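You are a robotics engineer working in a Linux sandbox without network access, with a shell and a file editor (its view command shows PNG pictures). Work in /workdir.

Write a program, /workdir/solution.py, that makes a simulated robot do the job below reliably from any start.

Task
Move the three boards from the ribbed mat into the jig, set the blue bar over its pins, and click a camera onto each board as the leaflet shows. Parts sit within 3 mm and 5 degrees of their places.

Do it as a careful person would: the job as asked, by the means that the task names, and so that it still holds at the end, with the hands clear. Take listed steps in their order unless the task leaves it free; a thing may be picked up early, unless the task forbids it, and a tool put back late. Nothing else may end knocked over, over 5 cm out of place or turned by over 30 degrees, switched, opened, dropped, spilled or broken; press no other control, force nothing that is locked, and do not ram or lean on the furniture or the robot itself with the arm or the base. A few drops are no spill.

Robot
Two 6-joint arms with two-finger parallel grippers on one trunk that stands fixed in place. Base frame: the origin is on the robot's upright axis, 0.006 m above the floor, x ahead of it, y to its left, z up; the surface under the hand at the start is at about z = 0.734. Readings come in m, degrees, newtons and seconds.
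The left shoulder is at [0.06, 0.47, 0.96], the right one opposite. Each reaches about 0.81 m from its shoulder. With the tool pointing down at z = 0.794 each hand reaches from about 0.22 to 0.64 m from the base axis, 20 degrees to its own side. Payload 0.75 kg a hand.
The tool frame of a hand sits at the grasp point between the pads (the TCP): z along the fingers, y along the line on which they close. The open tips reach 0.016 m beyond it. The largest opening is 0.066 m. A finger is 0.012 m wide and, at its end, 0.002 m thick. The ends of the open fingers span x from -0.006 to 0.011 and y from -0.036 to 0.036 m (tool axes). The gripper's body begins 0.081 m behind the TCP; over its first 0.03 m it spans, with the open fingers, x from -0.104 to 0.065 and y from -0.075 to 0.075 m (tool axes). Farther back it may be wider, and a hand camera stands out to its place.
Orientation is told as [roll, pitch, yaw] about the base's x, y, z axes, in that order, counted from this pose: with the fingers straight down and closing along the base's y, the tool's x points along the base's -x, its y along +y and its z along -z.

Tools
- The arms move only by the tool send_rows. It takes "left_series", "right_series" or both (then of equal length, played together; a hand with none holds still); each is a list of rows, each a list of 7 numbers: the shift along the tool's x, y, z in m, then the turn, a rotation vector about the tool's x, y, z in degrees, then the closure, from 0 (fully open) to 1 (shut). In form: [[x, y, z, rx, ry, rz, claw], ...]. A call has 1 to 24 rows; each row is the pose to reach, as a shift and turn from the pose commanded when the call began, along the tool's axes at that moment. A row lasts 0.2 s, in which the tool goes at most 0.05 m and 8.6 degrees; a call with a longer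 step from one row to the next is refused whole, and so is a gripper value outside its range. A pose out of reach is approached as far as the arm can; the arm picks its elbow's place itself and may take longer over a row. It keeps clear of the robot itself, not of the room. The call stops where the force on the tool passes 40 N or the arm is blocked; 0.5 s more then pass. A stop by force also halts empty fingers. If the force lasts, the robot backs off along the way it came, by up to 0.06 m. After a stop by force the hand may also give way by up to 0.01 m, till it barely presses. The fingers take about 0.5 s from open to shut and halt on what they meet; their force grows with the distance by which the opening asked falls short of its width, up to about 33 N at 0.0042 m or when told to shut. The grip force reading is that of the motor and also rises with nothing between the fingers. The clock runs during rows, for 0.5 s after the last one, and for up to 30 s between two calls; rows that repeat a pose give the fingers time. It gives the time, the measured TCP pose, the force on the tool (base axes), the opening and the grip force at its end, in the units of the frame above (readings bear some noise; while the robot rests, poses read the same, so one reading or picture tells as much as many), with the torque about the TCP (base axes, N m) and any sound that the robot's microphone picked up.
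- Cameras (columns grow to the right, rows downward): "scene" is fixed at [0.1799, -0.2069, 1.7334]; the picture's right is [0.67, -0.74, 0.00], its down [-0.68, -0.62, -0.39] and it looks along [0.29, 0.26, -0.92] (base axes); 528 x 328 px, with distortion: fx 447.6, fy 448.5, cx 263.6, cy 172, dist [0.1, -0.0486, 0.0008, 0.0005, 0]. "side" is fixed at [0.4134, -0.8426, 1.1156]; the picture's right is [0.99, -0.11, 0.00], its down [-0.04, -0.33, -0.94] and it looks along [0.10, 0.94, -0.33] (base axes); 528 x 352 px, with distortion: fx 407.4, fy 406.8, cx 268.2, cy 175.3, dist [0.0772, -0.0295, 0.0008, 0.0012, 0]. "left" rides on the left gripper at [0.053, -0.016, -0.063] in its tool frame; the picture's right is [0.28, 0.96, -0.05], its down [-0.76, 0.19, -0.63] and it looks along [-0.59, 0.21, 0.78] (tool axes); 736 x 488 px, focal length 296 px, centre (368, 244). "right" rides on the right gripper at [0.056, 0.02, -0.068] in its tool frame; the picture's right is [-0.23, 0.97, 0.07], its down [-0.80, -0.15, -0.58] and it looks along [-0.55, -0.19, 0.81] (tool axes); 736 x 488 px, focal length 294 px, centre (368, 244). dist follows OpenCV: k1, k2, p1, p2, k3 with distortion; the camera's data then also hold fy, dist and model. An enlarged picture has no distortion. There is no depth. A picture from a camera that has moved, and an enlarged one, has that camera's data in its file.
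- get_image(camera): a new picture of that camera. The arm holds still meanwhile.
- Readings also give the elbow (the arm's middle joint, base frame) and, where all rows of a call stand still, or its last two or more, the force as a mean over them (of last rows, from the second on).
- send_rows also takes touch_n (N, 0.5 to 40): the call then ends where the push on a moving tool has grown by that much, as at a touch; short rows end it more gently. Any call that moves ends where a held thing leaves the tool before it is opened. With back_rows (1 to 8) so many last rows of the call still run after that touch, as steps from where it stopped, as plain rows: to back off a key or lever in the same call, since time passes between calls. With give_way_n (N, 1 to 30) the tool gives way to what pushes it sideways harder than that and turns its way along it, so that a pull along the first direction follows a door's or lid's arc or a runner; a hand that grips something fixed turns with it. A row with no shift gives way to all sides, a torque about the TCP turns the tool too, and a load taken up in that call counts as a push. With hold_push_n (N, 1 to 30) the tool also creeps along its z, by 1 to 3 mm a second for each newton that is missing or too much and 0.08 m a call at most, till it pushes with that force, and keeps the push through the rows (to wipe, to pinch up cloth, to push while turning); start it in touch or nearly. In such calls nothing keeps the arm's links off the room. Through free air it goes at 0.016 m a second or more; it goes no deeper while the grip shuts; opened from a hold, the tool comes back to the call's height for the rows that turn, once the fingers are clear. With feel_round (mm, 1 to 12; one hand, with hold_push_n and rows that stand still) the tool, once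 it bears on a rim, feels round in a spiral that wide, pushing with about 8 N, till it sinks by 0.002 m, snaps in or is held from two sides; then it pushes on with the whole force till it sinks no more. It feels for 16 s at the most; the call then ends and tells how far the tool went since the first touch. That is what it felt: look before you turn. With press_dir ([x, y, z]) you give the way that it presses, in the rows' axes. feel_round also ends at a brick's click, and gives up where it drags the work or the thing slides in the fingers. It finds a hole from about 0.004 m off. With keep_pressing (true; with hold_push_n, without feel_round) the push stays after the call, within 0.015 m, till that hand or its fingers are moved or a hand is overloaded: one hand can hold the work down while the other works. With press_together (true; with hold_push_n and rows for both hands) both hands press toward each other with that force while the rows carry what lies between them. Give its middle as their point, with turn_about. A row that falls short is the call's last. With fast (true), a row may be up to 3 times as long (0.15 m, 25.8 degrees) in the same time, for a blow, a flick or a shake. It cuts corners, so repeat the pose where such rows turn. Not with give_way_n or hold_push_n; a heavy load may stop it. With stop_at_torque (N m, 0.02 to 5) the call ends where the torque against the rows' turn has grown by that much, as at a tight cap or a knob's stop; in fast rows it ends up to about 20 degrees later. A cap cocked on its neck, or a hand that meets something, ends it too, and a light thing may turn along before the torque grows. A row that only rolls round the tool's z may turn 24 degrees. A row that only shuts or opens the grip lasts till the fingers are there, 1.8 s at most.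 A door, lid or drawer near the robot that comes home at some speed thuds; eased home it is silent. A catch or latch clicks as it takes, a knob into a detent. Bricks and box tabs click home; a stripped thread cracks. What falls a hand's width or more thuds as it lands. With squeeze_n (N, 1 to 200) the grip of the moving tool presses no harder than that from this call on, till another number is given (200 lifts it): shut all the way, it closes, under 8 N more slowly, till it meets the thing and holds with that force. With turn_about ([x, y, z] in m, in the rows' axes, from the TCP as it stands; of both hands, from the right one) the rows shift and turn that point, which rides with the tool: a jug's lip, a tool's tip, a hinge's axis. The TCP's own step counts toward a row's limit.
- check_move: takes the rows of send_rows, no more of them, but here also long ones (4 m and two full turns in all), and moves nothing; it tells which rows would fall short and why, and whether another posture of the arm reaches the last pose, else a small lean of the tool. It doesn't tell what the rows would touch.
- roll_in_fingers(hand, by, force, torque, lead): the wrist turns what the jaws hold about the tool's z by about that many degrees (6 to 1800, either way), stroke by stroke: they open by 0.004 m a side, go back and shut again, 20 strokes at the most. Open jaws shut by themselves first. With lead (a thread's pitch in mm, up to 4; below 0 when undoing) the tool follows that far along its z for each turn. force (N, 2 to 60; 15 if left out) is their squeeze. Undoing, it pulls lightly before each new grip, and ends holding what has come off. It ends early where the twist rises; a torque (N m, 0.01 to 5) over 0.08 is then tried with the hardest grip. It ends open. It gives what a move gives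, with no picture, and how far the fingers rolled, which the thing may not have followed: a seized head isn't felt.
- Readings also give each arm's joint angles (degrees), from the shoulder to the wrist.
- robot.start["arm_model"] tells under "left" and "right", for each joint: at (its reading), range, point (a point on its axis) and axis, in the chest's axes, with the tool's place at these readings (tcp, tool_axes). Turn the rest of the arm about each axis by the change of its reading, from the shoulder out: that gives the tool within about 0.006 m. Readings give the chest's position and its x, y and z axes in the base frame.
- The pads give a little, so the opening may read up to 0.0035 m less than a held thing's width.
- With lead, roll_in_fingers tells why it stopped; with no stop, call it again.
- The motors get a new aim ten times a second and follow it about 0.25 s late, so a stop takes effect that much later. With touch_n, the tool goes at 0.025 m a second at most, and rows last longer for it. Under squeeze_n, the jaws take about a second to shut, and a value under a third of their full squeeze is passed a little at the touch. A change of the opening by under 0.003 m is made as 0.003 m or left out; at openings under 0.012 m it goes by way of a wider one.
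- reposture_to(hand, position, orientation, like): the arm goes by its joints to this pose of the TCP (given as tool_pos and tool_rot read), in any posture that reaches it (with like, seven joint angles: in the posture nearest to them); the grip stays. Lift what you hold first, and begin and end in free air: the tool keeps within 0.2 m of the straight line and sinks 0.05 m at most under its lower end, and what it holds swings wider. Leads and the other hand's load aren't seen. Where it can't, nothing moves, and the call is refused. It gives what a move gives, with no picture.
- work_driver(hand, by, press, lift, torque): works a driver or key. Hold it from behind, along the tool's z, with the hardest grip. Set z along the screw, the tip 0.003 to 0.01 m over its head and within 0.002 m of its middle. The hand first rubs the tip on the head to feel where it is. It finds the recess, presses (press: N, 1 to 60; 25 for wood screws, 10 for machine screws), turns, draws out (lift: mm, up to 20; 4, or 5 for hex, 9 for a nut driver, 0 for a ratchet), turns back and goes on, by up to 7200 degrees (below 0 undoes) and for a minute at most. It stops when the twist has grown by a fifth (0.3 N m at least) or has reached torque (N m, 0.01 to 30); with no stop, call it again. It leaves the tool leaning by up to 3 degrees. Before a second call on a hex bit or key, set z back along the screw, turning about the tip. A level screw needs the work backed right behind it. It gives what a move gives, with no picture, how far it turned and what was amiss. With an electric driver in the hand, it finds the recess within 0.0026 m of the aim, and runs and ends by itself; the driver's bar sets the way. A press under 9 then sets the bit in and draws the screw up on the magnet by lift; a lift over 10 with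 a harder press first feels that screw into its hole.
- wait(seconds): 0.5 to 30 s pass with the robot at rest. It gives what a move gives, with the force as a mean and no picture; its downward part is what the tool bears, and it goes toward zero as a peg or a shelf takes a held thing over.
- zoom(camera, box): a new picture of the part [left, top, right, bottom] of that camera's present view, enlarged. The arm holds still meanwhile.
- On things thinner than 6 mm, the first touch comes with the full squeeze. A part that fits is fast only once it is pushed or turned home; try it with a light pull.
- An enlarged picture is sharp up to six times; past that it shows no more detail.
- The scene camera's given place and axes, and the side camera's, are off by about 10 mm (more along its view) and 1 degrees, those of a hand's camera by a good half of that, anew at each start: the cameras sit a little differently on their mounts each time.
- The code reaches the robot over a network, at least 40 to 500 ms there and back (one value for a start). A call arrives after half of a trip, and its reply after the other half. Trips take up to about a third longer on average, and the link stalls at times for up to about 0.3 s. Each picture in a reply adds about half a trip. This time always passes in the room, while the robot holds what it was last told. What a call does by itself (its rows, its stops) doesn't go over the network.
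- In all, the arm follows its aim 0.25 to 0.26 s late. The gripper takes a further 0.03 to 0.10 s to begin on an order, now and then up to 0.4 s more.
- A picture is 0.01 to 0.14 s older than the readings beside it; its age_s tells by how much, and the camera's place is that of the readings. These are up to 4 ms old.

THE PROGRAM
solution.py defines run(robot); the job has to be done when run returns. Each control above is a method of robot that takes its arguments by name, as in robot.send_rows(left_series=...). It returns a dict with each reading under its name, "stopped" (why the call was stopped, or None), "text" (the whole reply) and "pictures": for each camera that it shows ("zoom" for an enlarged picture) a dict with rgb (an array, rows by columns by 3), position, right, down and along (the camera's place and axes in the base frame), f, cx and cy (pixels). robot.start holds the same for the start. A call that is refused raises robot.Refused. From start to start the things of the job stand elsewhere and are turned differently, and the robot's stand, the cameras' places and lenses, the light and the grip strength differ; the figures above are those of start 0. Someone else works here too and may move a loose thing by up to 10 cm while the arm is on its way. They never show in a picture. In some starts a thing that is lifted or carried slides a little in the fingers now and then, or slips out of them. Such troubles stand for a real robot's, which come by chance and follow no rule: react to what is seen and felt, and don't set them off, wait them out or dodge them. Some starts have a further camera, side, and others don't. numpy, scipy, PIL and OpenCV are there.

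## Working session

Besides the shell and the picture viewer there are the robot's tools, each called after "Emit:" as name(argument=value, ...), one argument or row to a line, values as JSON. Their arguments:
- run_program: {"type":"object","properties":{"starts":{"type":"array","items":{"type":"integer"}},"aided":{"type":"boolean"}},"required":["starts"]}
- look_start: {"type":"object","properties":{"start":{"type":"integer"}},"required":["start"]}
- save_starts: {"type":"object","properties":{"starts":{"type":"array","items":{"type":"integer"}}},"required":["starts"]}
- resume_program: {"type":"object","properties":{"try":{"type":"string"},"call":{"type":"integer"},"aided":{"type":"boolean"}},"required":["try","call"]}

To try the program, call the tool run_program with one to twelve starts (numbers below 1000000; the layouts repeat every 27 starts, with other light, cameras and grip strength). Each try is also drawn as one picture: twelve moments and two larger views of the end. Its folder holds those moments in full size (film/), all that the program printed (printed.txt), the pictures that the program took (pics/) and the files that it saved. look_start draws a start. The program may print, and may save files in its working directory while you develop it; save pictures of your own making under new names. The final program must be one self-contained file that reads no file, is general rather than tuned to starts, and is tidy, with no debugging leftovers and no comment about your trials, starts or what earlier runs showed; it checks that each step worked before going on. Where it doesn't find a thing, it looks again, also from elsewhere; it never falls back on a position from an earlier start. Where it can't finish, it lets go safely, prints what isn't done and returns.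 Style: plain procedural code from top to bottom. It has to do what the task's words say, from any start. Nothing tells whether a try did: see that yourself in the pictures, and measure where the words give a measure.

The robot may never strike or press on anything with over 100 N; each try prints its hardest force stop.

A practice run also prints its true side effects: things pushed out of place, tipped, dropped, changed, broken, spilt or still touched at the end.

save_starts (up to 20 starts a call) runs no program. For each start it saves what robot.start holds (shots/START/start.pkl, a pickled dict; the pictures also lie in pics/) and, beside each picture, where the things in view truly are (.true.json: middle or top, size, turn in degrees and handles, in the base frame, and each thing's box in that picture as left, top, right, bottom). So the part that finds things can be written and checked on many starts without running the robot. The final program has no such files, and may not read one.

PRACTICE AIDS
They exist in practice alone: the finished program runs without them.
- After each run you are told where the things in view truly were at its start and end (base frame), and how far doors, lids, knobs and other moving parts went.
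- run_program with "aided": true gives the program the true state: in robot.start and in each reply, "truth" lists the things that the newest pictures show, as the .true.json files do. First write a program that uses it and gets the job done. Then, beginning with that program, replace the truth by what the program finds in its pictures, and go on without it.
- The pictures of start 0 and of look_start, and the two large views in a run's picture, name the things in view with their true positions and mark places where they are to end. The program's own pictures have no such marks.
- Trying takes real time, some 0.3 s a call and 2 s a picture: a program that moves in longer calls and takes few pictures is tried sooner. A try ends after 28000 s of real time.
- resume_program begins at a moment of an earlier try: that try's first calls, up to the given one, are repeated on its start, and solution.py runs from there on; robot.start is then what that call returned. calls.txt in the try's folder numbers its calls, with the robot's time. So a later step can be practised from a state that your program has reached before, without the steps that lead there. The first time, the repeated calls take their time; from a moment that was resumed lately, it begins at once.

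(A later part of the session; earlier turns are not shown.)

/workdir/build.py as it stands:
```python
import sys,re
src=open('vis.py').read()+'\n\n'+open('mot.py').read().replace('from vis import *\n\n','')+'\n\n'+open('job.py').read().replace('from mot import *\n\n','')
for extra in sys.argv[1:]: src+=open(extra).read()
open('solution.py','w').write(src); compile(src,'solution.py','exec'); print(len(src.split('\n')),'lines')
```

Emit:
run_program(
  starts=[0],
)

```text
start 0: the program ran to its end; ended at 158 s after 81 calls; force stops 0; side effects: cam board a is still touched; picture: runs/018_start0/film.png
truly, at the start (base frame, m): terminal board middle [0.418, 0.369, 0.754], turned 130.0 degrees; terminal board middle [0.481, 0.261, 0.754], turned -63.0 degrees; terminal board middle [0.5, 0.171, 0.754], turned -72.0 degrees; hold-down bar middle [0.375, -0.146, 0.743], turned 93.0 degrees; scanner camera module middle [0.503, -0.333, 0.752], turned -68.0 degrees; scanner camera module middle [0.519, -0.378, 0.752], turned -57.0 degrees; scanner camera module middle [0.551, -0.315, 0.752], turned -69.0 degrees; scanner camera module middle [0.567, -0.36, 0.752], turned 95.0 degrees; first receipt printer middle [0.343, 0.309, 0.759], turned to -12.9 degrees (shut 0.0, open 40.0); module rest middle [0.535, -0.344, 0.742], turned -70.0 degrees; ribbed foam mat middle [0.49, 0.283, 0.741], turned -63.0 degrees; third receipt printer middle [0.59, 0.2, 0.766], turned to 0.0 degrees (shut 0.0, open 40.0); second receipt printer middle [0.566, 0.302, 0.766], turned to 0.0 degrees (shut 0.0, open 40.0)
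truly, at the end (base frame, m): terminal board middle [0.533, -0.01, 0.875], turned -80.0 degrees; terminal board middle [0.481, 0.261, 0.754], turned -63.0 degrees; terminal board middle [0.5, 0.171, 0.754], turned -72.0 degrees; hold-down bar middle [0.375, -0.146, 0.743], turned 93.0 degrees; scanner camera module middle [0.503, -0.333, 0.752], turned -68.0 degrees; scanner camera module middle [0.519, -0.378, 0.752], turned -57.0 degrees; scanner camera module middle [0.551, -0.315, 0.752], turned -69.0 degrees; scanner camera module middle [0.567, -0.36, 0.752], turned 95.0 degrees; first receipt printer middle [0.613, 0.003, 0.861], turned to -85.0 degrees (shut 0.0, open 40.0); third receipt printer middle [0.59, 0.2, 0.766], turned to 0.0 degrees (shut 0.0, open 40.0); camera leaflet middle [0.837, -0.063, 0.867], turned -77.0 degrees; ribbed foam mat middle [0.49, 0.283, 0.741], turned -63.0 degrees; second receipt printer middle [0.566, 0.302, 0.766], turned to 0.0 degrees (shut 0.0, open 40.0); module rest middle [0.535, -0.344, 0.742], turned -70.0 degrees; carton of card readers middle [0.81, 0.272, 0.817], turned -80.0 degrees; carton of shield cans middle [0.809, 0.276, 0.762], turned -75.0 degrees
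truly, parts that move: first receipt printer turns from 0 (shut) to 40 (open) degrees: -12.9 at the start, -85 to -0 on the way, -85 at the end; third receipt printer turns from 0 (shut) to 40 (open) degrees: 0 at the start, 0 to 0 on the way, 0 at the end; second receipt printer turns from 0 (shut) to 40 (open) degrees: 0 at the start, 0 to 0 on the way, 0 at the end
le "solution.py", line 734, in set_in
    locate(arm, base, 30, 8, covers)
    ~~~~~~^^^^^^^^^^^^^^^^^^^^^^^^^^
  File "solution.py", line 483, in locate
    raise Mishap(f"the {thing['kind']['name']} was not seen where it was expected")
<run_path>.Mishap: the jig was not seen where it was expected

real 96 cpu 8
```

```bash
cd /workdir && tail -n +13 $(ls -d runs/*start0 | tail -1)/log.txt | grep -v nudge | cut -c1-150
```

```text
board [425.  369.  753.6] {'cost': np.float64(15.466115917864279), 'side': 'left'} [-0.2  0.  -1. ] -0.9848077530122081 [250.   90.  736.3]
  #13 c38 board pick r30 q0.86 d[ 8.4 -5.7 -0.5] [ 0.1 -0.   1.2]
  #14 c40 board pick r8 q0.90 d[-1.2  0.1  0.4] [-0.   0.2  0.1]
  #15 c42 board pick r4 q0.92 d[-0.8 -0.3 -0.2] [-0.1  0.1  0.1]
  #16 c44 board pick r2 q0.92 d[-0.3 -0.1  0.3] [-0.1  0.   0. ]
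  #17 c51 board check_hold<pick r5 q0.89 d[-0.9  1.6  0.8] [ 0.2  0.5 -0.2]
  #18 c54 board check_hold<carry r5 q0.96 d[ 0.  0. -0.] [-0.1  0.1  0. ]
  #19 c57 board check_hold<set_down r5 q0.96 d[-0.  0. -0.] [-0.1  0.1  0. ]
board [249.   89.9 749.8] {'cost': np.float64(9.463080837215028), 'side': 'right', 'goal': 0} [ 0.6  0.  -0.8] -0.8191520442889918 [0. 0. 0.]
  #20 c65 board pick r30 q0.79 d[-6.7  4.  -6.7] [ 2.6 -0.2  3.7]
  #21 c67 board pick r8 q0.75 d[ 0.3 -2.6  1.2] [-0.  -0.2  0.2]
  #22 c69 board pick r4 q0.72 d[ 0.5 -1.   0. ] [ 0.  -0.1 -0.1]
  #23 c71 board pick r2 q0.76 d[ 0.2 -0.2 -0. ] [ 0.1 -0.1  0.1]
  #24 c78 board check_hold<pick r5 q0.73 d[ 0.2 -2.1  0.2] [-0.1  0.3 -0.2]
  #25 c80 board check_hold<carry r5 q0.60 d[0.1 0.  1. ] [-0.1  1.6 -0.3]
  #26 c81 jig set_in r30 q0.00 d[-30.  -30.   -0.6] [-0. -0. -8.]
Traceback (most recent call last):
  File "solution.py", line 852, in run
    try: _run(_Robot(robot))
         ~~~~^^^^^^^^^^^^^^^
  File "solution.py", line 792, in run
    boards.append(bring(cell, [board for board in things_of(cell, BOARD) if "done" not in board], jig, [seat]))
                  ~~~~~^^^^^^^^^^^^^^^^^^^^^^^^^^^^^^^^^^^^^^^^^^^^^^^^^^^^^^^^^^^^^^^^^^^^^^^^^^^^^^^^^^^^^^^
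  File "solution.py", line 766, in bring
    set_in(cell, arm, thing, base, seats[way["goal"]])
    ~~~~~~^^^^^^^^^^^^^^^^^^^^^^^^^^^^^^^^^^^^^^^^^^^^
  File "solution.py", line 734, in set_in
    locate(arm, base, 30, 8, covers)
    ~~~~~~^^^^^^^^^^^^^^^^^^^^^^^^^^
  File "solution.py", line 483, in locate
    raise Mishap(f"the {thing['kind']['name']} was not seen where it was expected")
<run_path>.Mishap: the jig was not seen where it was expected
```

```bash
cd /workdir && wc -l vis.py mot.py job.py dev.py build.py && cat vis.py
```

```text
  237 vis.py
  180 mot.py
  378 job.py
   66 dev.py
    4 build.py
  865 total
import cv2
import numpy as np
from numpy.linalg import inv, norm
from scipy.spatial.transform import Rotation

# ---------------------------------------------------------------- poses (mm, degrees)


def pose(position=(0, 0, 0), turn=(0, 0, 0)):
    """4x4 pose from a position and a rotation vector."""
    T = np.eye(4)
    T[:3, :3] = Rotation.from_rotvec(turn, degrees=True).as_matrix()
    T[:3, 3] = position
    return T


def from_axes(axes, position):
    return pose(1000 * np.array(position), Rotation.from_matrix(np.transpose(axes)).as_rotvec(degrees=True))


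def raised(place, height):
    return pose((0, 0, height)) @ place


def turn_of(T):
    return Rotation.from_matrix(T[:3, :3]).as_rotvec(degrees=True)


def yaw_of(T):
    return np.degrees(np.arctan2(T[1, 0], T[0, 0]))


def apply(T, points):
    return np.asarray(points, float) @ T[:3, :3].T + T[:3, 3]


# ---------------------------------------------------------------- shapes of the things
# A shape is a list of edge samples: point, direction, height of the foot below it, tint.
# The tint is the change of colour met when crossing the edge from its right to its left.

TINTS = np.array([[.4, .4, .4], [-.4, -.4, -.4], [.5, .5, -1], [1, 0, -1], [-1, 0, 1], [0, -1, 1], [0, -.2, 1]], np.float32)
LIGHT, DARK, YELLOW, ORANGE, STEEL, BLUE, SKY = range(7)


def line(start, end, tint, step, foot=None):
    start, end = np.array(start, float), np.array(end, float)
    count = max(1, int(norm(end - start) / step))
    points = start + (end - start) * np.arange(1, count + 1)[:, None] / (count + 1)
    feet = points[:, 2] if foot is None else np.full(count, foot)
    return np.c_[points, np.tile((end - start) / norm(end - start), (count, 1)), feet, np.full(count, tint)]


def patch(x0, x1, y0, y1, z, tint, step, foot=None, sides=(0, 1, 2, 3)):
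    corners = [(x0, y0, z), (x1, y0, z), (x1, y1, z), (x0, y1, z), (x0, y0, z)]
    return np.vstack([line(corners[i], corners[i + 1], tint, step, foot) for i in sides])


def disc(x, y, z, radius, tint, count, foot=None):
    c, s = np.cos(np.arange(count) * 2 * np.pi / count), np.sin(np.arange(count) * 2 * np.pi / count)
    one = np.ones(count)
    return np.c_[x + radius * c, y + radius * s, z * one, -s, c, 0 * one, (z if foot is None else foot) * one, tint * one]


def print_frame(x0, x1, y0, y1, step, sides=(0, 1, 2, 3)):
    w = 0.24
    return np.vstack([patch(x0 - w, x1 + w, y0 - w, y1 + w, 0, LIGHT, step, sides=sides),
                      patch(x0 + w, x1 - w, y0 + w, y1 - w, 0, DARK, step, sides=sides)])


def fingers_shape(width):
    edges = []
    for side in (1, -1):
        corners = np.array([(12, 12.6, -9), (7.04, 1.66, 16), (7.04, .06, 16), (-2.94, .06, 16), (-17.06, 3.9, -24)])
        corners = ((corners + (0, width / 2, 0)) * (1, side, 1))[::side]
        edges += [line(a, b, DARK, 0.8) for a, b in zip(corners, corners[1:])]
    return np.vstack(edges)


BOARD_ROUGH = np.vstack([
    patch(-60.8, -28.8, -30.1, 30.7, .5, LIGHT, 3), disc(46.5, 16.5, 4.5, 12.1, YELLOW, 24, foot=.6),
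    disc(46.5, 16.5, 4.75, 9.85, STEEL, 20), patch(45, 53.5, -20.1, -11.9, 3.6, LIGHT, 3)])
BOARD_FINE = np.vstack(
    [disc(-33.1 - 7.6 * i, y, .67, 1, DARK, 8) for i in range(4) for y in (22, 7.8, -6.8, -21)]
    + [disc(-22.5, y, 0, 1.69, LIGHT, 12) for y in np.arange(-17, 19, 5)]
    + [disc(x, y, 0, 2.65, LIGHT, 16) for x, y in ((57.5, -23.1), (5.5, 27), (2.5, -26.5), (-25, 25.5), (-25.5, -24))]
    + [print_frame(-18, 26, -17, 24, 2), print_frame(28.38, 34.19, -13.84, -1.19, 1)])
MODULE_EDGES = np.vstack([
    disc(0, 0, 4.44, 3.27, DARK, 36, foot=4), disc(0, 0, 4.44, 1.33, BLUE, 12),
    patch(-15.86, -14.91, -7.4, 2.37, .79, LIGHT, .45), patch(-13.3, -5, -3.02, 3.02, .26, ORANGE, .6, sides=(0, 2)),
    line((-7.53, 2.3, .37), (-7.53, -2.3, .37), BLUE, .6), line((-13.5, -2.8, .79), (-13.5, 2.8, .79), STEEL, .6, foot=.26)])
SLOTS = (94, 0, -94)
JIG_EDGES = np.vstack(
    [patch(-108, 108, -159.1, 159.1, 0, ORANGE, 6, foot=-7.7)]
    + [patch(-89.5, 100.1, y - 22.3, y + 22.3, 9.9, STEEL, 6, foot=0, sides=(0, 1, 2)) for y in SLOTS])
POST_EDGES = np.vstack(
    [patch(x0, x1, y + side * middle - half, y + side * middle + half, 20.9, LIGHT, 1.5)
     for y in SLOTS for side in (1, -1)
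     for x0, x1, middle, half in ((-69.3, -60, 35.8, 1.6), (2.15, 14.5, 35.8, 1.6), (-99.4, -96.3, 20.95, 4.65))])
BAR_EDGES = np.vstack([patch(-150, 150, -7.85, 7.85, 0, SKY, 3, sides=(0, 2)), patch(-155, 155, -7.85, 7.85, 0, SKY, 1, sides=(1, 3)),
                 disc(-145.1, 0, 0, 4.82, DARK, 28), disc(145.1, 0, 0, 4.82, DARK, 28)])
REST_EDGES = patch(-48, 48, -52, 52, 0, LIGHT, 4)

# ---------------------------------------------------------------- finding shapes in pictures


def make_view(picture, correction=np.eye(4)):
    return {"pose": from_axes([picture["right"], picture["down"], picture["along"]], picture["position"]) @ correction,
            "f": picture["f"], "centre": np.array([picture["cx"], picture["cy"]]) - 0.5,
            "rgb": cv2.GaussianBlur(picture["rgb"].astype(np.float32), (0, 0), 0.7),
            "open": np.ones(picture["rgb"].shape[:2], np.uint8)}


def pixels(view, local):
    """Pixels of points given in the camera's axes."""
    return local[..., :2] / np.maximum(local[..., 2:], 1) * view["f"] + view["centre"]


def sample(image, at):
    at = at.astype(np.float32)
    return cv2.remap(image, at[..., 0], at[..., 1], cv2.INTER_LINEAR)


def silhouette(shape, eye):
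    """Edge points as seen from eye: a side that faces it shows its foot."""
    points = shape[:, :3].copy()
    facing = np.cross(eye - points, shape[:, 3:6])[:, 2] > 0
    points[facing, 2] = shape[facing, 6]
    return points


def match_edges(view, shape, place, reach):
    """Looks across each edge of the shape for the step in colour that belongs to it."""
    to_camera = inv(view["pose"]) @ place
    points = silhouette(shape, inv(to_camera)[:3, 3])
    local = apply(to_camera, points)
    at = pixels(view, local)
    shown = (sample(view["open"], at[None])[0] > 0) & (local[:, 2] > 10)
    points, local, at, shape = points[shown], local[shown], at[shown], shape[shown]
    if not shown.any():
        return points, at, at, np.zeros(0, bool)
    along = pixels(view, local + 0.1 * shape[:, 3:6] @ to_camera[:3, :3].T) - at
    along /= norm(along, axis=1, keepdims=True)
    across = np.c_[along[:, 1], -along[:, 0]]
    span = int(np.clip(reach * view["f"] / np.median(local[:, 2]), 2, 40)) + 2
    steps = np.arange(-span, span + 1)
    strip = sum(sample(view["rgb"], at[:, None] + steps[:, None] * across[:, None] + k * along[:, None]) for k in (-1, 0, 1)) / 3
    rise = np.einsum("nsc,nc->ns", strip[:, 2:] - strip[:, :-2], TINTS[shape[:, 7].astype(int)])
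    before, here, after = rise[:, :-2], rise[:, 1:-1], rise[:, 2:]
    merit = np.sqrt(here * ((here >= before) & (here > after) & (here > 7))) * np.exp(-(steps[2:-2] / span) ** 2)
    best = np.arange(len(at)), merit.argmax(1)
    offset = steps[2:-2][best[1]] + (before - after)[best] / np.minimum(2 * (before - 2 * here + after)[best], -1e-6)
    return points, at + offset[:, None] * across, across, merit[best] > 0


def fit(sights, guess, reaches, leeway=(15, 15, 15, 3, 3, 10), place=None):
    """Pose at which the shapes lie on their edges in the views, and the share of edges found there."""
    place = guess if place is None else place
    stiffness = 1 / np.square(leeway)
    for reach in reaches:
        matches = [match_edges(view, shape, place, reach) for view, shape in sights]
        for _ in range(3):
            drift = inv(guess) @ place
            normal, pull, hits = np.diag(stiffness), stiffness * np.r_[drift[:3, 3], turn_of(drift)], []
            for (view, _), (points, edge, across, found) in zip(sights, matches):
                to_camera = inv(view["pose"]) @ place
                local = apply(to_camera, points)
                scale = view["f"] / local[:, 2]
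                error = ((pixels(view, local) - edge) * across).sum(1)
                slope = scale[:, None] * np.c_[across, -(across * local[:, :2]).sum(1) / local[:, 2]] @ to_camera[:3, :3]
                slope = np.c_[slope, np.radians(np.cross(points, slope))]
                spread = np.maximum(0.6, reach * scale / 2.5)
                weight = found / (1 + (error / spread) ** 2) ** 2 / (2 * spread) ** 2
                normal += slope.T @ (slope * weight[:, None])
                pull += slope.T @ (weight * error)
                hits += list(found & (abs(error) < np.maximum(1, reach * scale / 2)))
            change = -np.linalg.solve(normal, pull)
            place = place @ pose(change[:3], change[3:])
    return place, np.sum(hits) / max(len(hits), 0.3 * len(sights[0][1]))


def top_view(view, frame, half, grain):
    """The picture laid on the plane z = 0 of frame: rows run along y, columns along x."""
    xs, ys = (np.arange(-n, n + 1) * grain for n in np.ceil(np.divide(half, grain)))
    local = apply(inv(view["pose"]) @ frame, np.stack(np.broadcast_arrays(xs, ys[:, None], 0), -1))
    at = pixels(view, local)
    blur = 0.4 * grain * view["f"] / norm(view["pose"][:3, 3] - frame[:3, 3])
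    shown = cv2.erode(sample(view["open"], at) * (local[..., 2] > 10), np.ones((5, 5)))
    return sample(cv2.GaussianBlur(view["rgb"], (0, 0), blur), at), shown


def scan(view, shape, guess, reach, twist, grain, count=1):
    """The likeliest poses of the shape in its plane, within reach and twist of the guess."""
    eye = apply(inv(guess), view["pose"][:3, 3])
    rim = int(norm(shape[:, :3], axis=1).max() * 1.2 / grain) + 2
    turns = np.linspace(-twist, twist, 2 * int(twist * rim / 150) + 3)
    image, shown = top_view(view, guess, np.ones(2) * reach + rim * grain, grain)
    image = cv2.GaussianBlur(image, (0, 0), 1)
    angles = np.arange(16) * np.pi / 8
    answer = {}
    for tint in np.unique(shape[:, 7]):
        down, right = np.gradient(image @ TINTS[int(tint)])
        gain = shown / (np.hypot(down, right) + 1 + image.mean(2) / 25)
        answer[tint] = [((right * np.cos(a) + down * np.sin(a)) * gain).astype(np.float32) for a in angles]
    size = np.subtract(shown.shape, 2 * rim)
    best, best_turn = np.full(size, -1e9, np.float32), np.zeros(size)
    for turn in turns:
        turned = pose(turn=(0, 0, turn))
        points = apply(turned, silhouette(shape, apply(inv(turned), eye)))
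        points = eye + (points - eye) * eye[2] / (eye[2] - points[:, 2:])
        cells = np.clip(np.round(points[:, :2] / grain).astype(int) + rim, 0, 2 * rim)
        facing = np.round((np.arctan2(shape[:, 3], -shape[:, 4]) + np.radians(turn)) * 8 / np.pi).astype(int) % 16
        score = np.zeros(size, np.float32)
        for (x, y), way, tint in zip(cells, facing, shape[:, 7]):
            score += answer[tint][way][y:y + size[0], x:x + size[1]]
        best_turn[score > best] = turn
        best = np.maximum(best, score)
    places = []
    for _ in range(count):
        y, x = np.unravel_index(best.argmax(), size)
        places.append(guess @ pose(((x - size[1] // 2) * grain, (y - size[0] // 2) * grain, 0), (0, 0, best_turn[y, x])))
        cv2.circle(best, (int(x), int(y)), rim // 2, -1e9, -1)
    return places


def home_in(view, stages, guess, reach, twist, leeway):
    """Scans and fits ever finer shapes; gives the best pose near the guess and its share of edges found."""
    stages = [stage for stage in stages[:-1] if reach > 4 * stage[1]] + stages[-1:]
    results = []
    for height in (0, -leeway[2], leeway[2]) if leeway[2] > 3 * stages[0][1] else (0,):
        place, near = guess @ pose((0, 0, height)), (reach, twist)
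        for shape, grain in stages:
            place = scan(view, shape, place, *near, grain)[0]
            prior = raised(place, guess[2, 3] - place[2, 3]) if shape is stages[0][0] else prior
            place, share = fit([(view, shape)], prior, grain * np.array([3, 2, 1.4, 1, 1]), leeway, place)
            near = (2 * grain, 2)
        results.append((place, share))
    return max(results, key=lambda result: result[1])
```

```bash
cd /workdir && cat mot.py
```

```text
from vis import *

# ---------------------------------------------------------------- the arms
# Hand poses are those of the middle of the finger tips, with the axes of the tool.

TIP = pose((2.05, 0, 16))
DOWN = pose(turn=(0, 180, 0))
SHOULDERS = {"left": np.array([60, 470, 960]), "right": np.array([60, -470, 960])}
UPPER_ARM, FOREARM, WRIST = 305.8, 300.0, pose((0, 0, 199.7)) @ TIP


class Mishap(Exception):
    """A step did not work out."""


def wrist_of(side, hands):
    return (hands @ inv(WRIST))[..., :3, 3] - SHOULDERS[side]


def joints_for(side, hands):
    x, y, z = wrist_of(side, hands).T
    bend = np.arccos(np.clip((x * x + y * y + z * z - UPPER_ARM ** 2 - FOREARM ** 2) / (2 * UPPER_ARM * FOREARM), -1, 1))
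    swing = np.arctan2(y, x)
    lift = np.arctan2(np.hypot(x, y), z) - np.arctan2(FOREARM * np.sin(bend), UPPER_ARM + FOREARM * np.cos(bend))
    forearm = Rotation.from_euler("ZY", np.c_[swing, lift + bend])
    return np.degrees(np.c_[swing, lift, bend, (forearm.inv() * Rotation.from_matrix(hands[:, :3, :3])).as_euler("ZYZ")])


def hand_at(side, q):
    return (pose(SHOULDERS[side], (0, 0, q[0])) @ pose(turn=(0, q[1], 0)) @ pose((0, 0, UPPER_ARM), (0, q[2], 0))
            @ pose((0, 0, FOREARM), (0, 0, q[3])) @ pose(turn=(0, q[4], 0)) @ pose(turn=(0, 0, q[5])) @ WRIST)


def spare_reach(side, hands):
    """How far each hand pose is from the arm's limits, in about mm."""
    q = joints_for(side, hands)
    return np.min([598 - norm(wrist_of(side, hands), axis=1), 2 * (81 - q[:, 1]), 2 * (q[:, 4] - 12), 2 * (124 - q[:, 4]),
                   2 * (172 - abs(q[:, 5]))], axis=0)


def note(arm, reply):
    side = arm["side"]
    turn = Rotation.from_euler("xyz", reply[side + "_tool_rot"], degrees=True).as_rotvec(degrees=True)
    arm["hand"] = pose(1000 * np.array(reply[side + "_tool_pos"]), turn) @ DOWN @ TIP
    arm["width"] = 1000 * reply[side + "_width"]
    arm["reply"] = reply


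def give(q):
    """How far the joints sag under the arm's weight, and how far friction holds them back."""
    out = UPPER_ARM * np.sin(np.radians(q[1])) + FOREARM * np.sin(np.radians(q[1] + q[2]))
    return np.array([0, out / 380, .5, 0, .1, 0]), np.array([.25, out / 640, .48, .05, .1, .2])


def joints_now(arm):
    return joints_for(arm["side"], arm["hand"][None])[0]


def take_aim(arm):
    """Gives the arm an absolute aim where it stands, from which later rows are counted."""
    side, reply = arm["side"], arm["reply"]
    arm["aim"], arm["trim"] = arm["hand"], np.zeros(6)
    note(arm, arm["robot"].reposture_to(hand=side, position=list(reply[side + "_tool_pos"]),
                                        orientation=list(reply[side + "_tool_rot"]), like=list(reply[side + "_joint angles"])))


def send(arm, aims, **options):
    for first in range(0, len(aims), 24):
        steps = [TIP @ inv(arm["aim"]) @ aim @ inv(TIP) for aim in aims[first:first + 24]]
        rows = [[*(step[:3, 3] / 1000).tolist(), *turn_of(step).tolist(), arm["claw"]] for step in steps]
        note(arm, arm["robot"].send_rows(**{arm["side"] + "_series": rows}, **options))
        arm["aim"] = aims[first:first + 24][-1]
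        arm["heard"] += arm["reply"]["text"]
        if arm["reply"]["stopped"]:
            arm["aim"] = arm["hand"]
            raise Mishap(f"the {arm['side']} arm was stopped: {arm['reply']['stopped']}")


def drive(arm, angles, step, free=True):
    """Leads the joints through the angles, aiming each ahead by its sag and its friction; in free air it learns the rest."""
    side, start = arm["side"], joints_now(arm)
    ways = np.clip(np.diff([start, *angles], axis=0) * len(angles) / 0.03, -1, 1)
    aims = [arm["aim"]]
    for q, way in zip(angles, ways):
        sag, friction = give(q)
        aims += between(aims[-1], hand_at(side, q + arm["trim"] - sag + friction * way), step)
    send(arm, aims[1:] + aims[-1:] * 3)
    if free:
        reached = joints_now(arm)
        lead = angles[-1] + friction * ways[-1] - reached
        moved = (reached - start) * ways[-1] > 0.12
        arm["trim"] += np.clip(lead - np.where(moved, friction * ways[-1], np.clip(lead, -friction, friction)), -1, 1)


def glide(arm, *goals):
    path = [hand for start, end in zip((arm["hand"], *goals), goals) for hand in between(start, end, 6)]
    drive(arm, joints_for(arm["side"], np.array(path)), 12)


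def nudge(arm, goal, free=True):
    """A short exact move: the sticky swing and elbow joints rest, so the hand may tilt a little."""
    side, q, moving = arm["side"], joints_now(arm), [1, 3, 4, 5]
    start = q.copy()
    for _ in range(3):
        hands = [hand_at(side, angles) for angles in (q, *(q + 0.1 * np.eye(6)[moving]))]
        misses = np.array([[*(goal - hand)[:3, 3], turn_of(goal @ inv(hand))[2]] for hand in hands])
        q[moving] += 0.1 * np.linalg.solve((misses[0] - misses[1:]).T, misses[0])
    if q[1] > start[1] - 0.1:
        q[1] = max(q[1], start[1] + 0.03)
    drive(arm, [q], 1, free)


def between(start, end, step, spin=0):
    """Poses on the straight way to end; the turn about the vertical is made spin whole turns longer."""
    change = Rotation.from_matrix(end[:3, :3] @ start[:3, :3].T).as_quat(canonical=True)
    yaw = 2 * np.degrees(np.arctan2(change[2], change[3])) + 360 * spin
    tilt = turn_of(pose(turn=(0, 0, -yaw)) @ end @ inv(start))
    shift = end[:3, 3] - start[:3, 3]
    count = int(max(norm(shift) / step, np.hypot(yaw, norm(tilt)) / 6)) + 1
    upright = pose(turn=turn_of(start))
    return [pose(start[:3, 3] + k * shift, (0, 0, k * yaw)) @ pose(turn=k * tilt) @ upright
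            for k in np.arange(1, count + 1) / count]


def set_opening(arm, width, **options):
    arm["claw"] = float(np.clip(1 - width / 66, 0, 1))
    send(arm, [arm["aim"]] * 3, **options)


# ---------------------------------------------------------------- the hand cameras


def hide(view, points):
    """Leaves out the part of the view that a body with these corners covers."""
    outline = cv2.convexHull(np.int32(pixels(view, apply(inv(view["pose"]), points))))
    cv2.fillConvexPoly(view["open"], outline, 0)


def finger_corners(width, side, depths):
    return np.array([(x, side * (width / 2 + y), -d) for d in depths
                     for x in (5.3 + .2 * d, -5.3 - .353 * d) for y in (.096 * d - .3, 1.9 + .45 * d)])


def look(arm, points=None, fingers=False):
    """A picture of the hand's camera, enlarged to the points if there are any."""
    camera, lens = arm["hand"] @ arm["mount"], arm["lens"]
    if points is None:
        picture = arm["robot"].get_image(camera=arm["side"])["pictures"][arm["side"]]
    else:
        size = np.array(lens["open"].shape[::-1])
        at = np.clip(pixels(lens, apply(inv(camera), points)), 0, size)
        extent = size * np.clip((np.ptp(at, axis=0) / size).max(), 1 / 6, 1)
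        corner = np.clip((at.min(0) + at.max(0) - extent) / 2, 0, size - extent)
        picture = arm["robot"].zoom(camera=arm["side"], box=[*corner.tolist(), *(corner + extent).tolist()])["pictures"]["zoom"]
    view = make_view(picture)
    view["pose"] = camera
    for side in () if fingers else (1, -1):
        hide(view, apply(arm["hand"], finger_corners(arm["width"], side, (-.3, 70))))
    return view


def calibrate(arm):
    """Finds the camera's true place on the hand from the outline of the fingers."""
    given = arm["hand"] @ inv(TIP)
    shape = fingers_shape(arm["width"])
    wide = look(arm, fingers=True)
    tool, _ = fit([(wide, shape)], given, (12, 10, 8, 6, 4, 3, 2, 1), (4, 4, 4, .3, .3, .3))
    close = look(arm, apply(tool, shape[shape[:, 2] > 0, :3]), fingers=True)
    tool, share = fit([(wide, shape), (close, shape)], given, (1, .6, .4, .3), (4, 4, 4, .3, .3, .3), tool)
    if share < 0.6:
        raise Mishap(f"the {arm['side']} fingers were not made out")
    arm["mount"] = inv(tool @ TIP) @ wide["pose"]


def make_arm(robot, side):
    arm = {"robot": robot, "side": side, "claw": 0.0, "heard": "", "lens": make_view(robot.start["pictures"][side])}
    note(arm, robot.start)
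    arm["mount"] = inv(arm["hand"]) @ arm["lens"]["pose"]
    take_aim(arm)
    return arm
```

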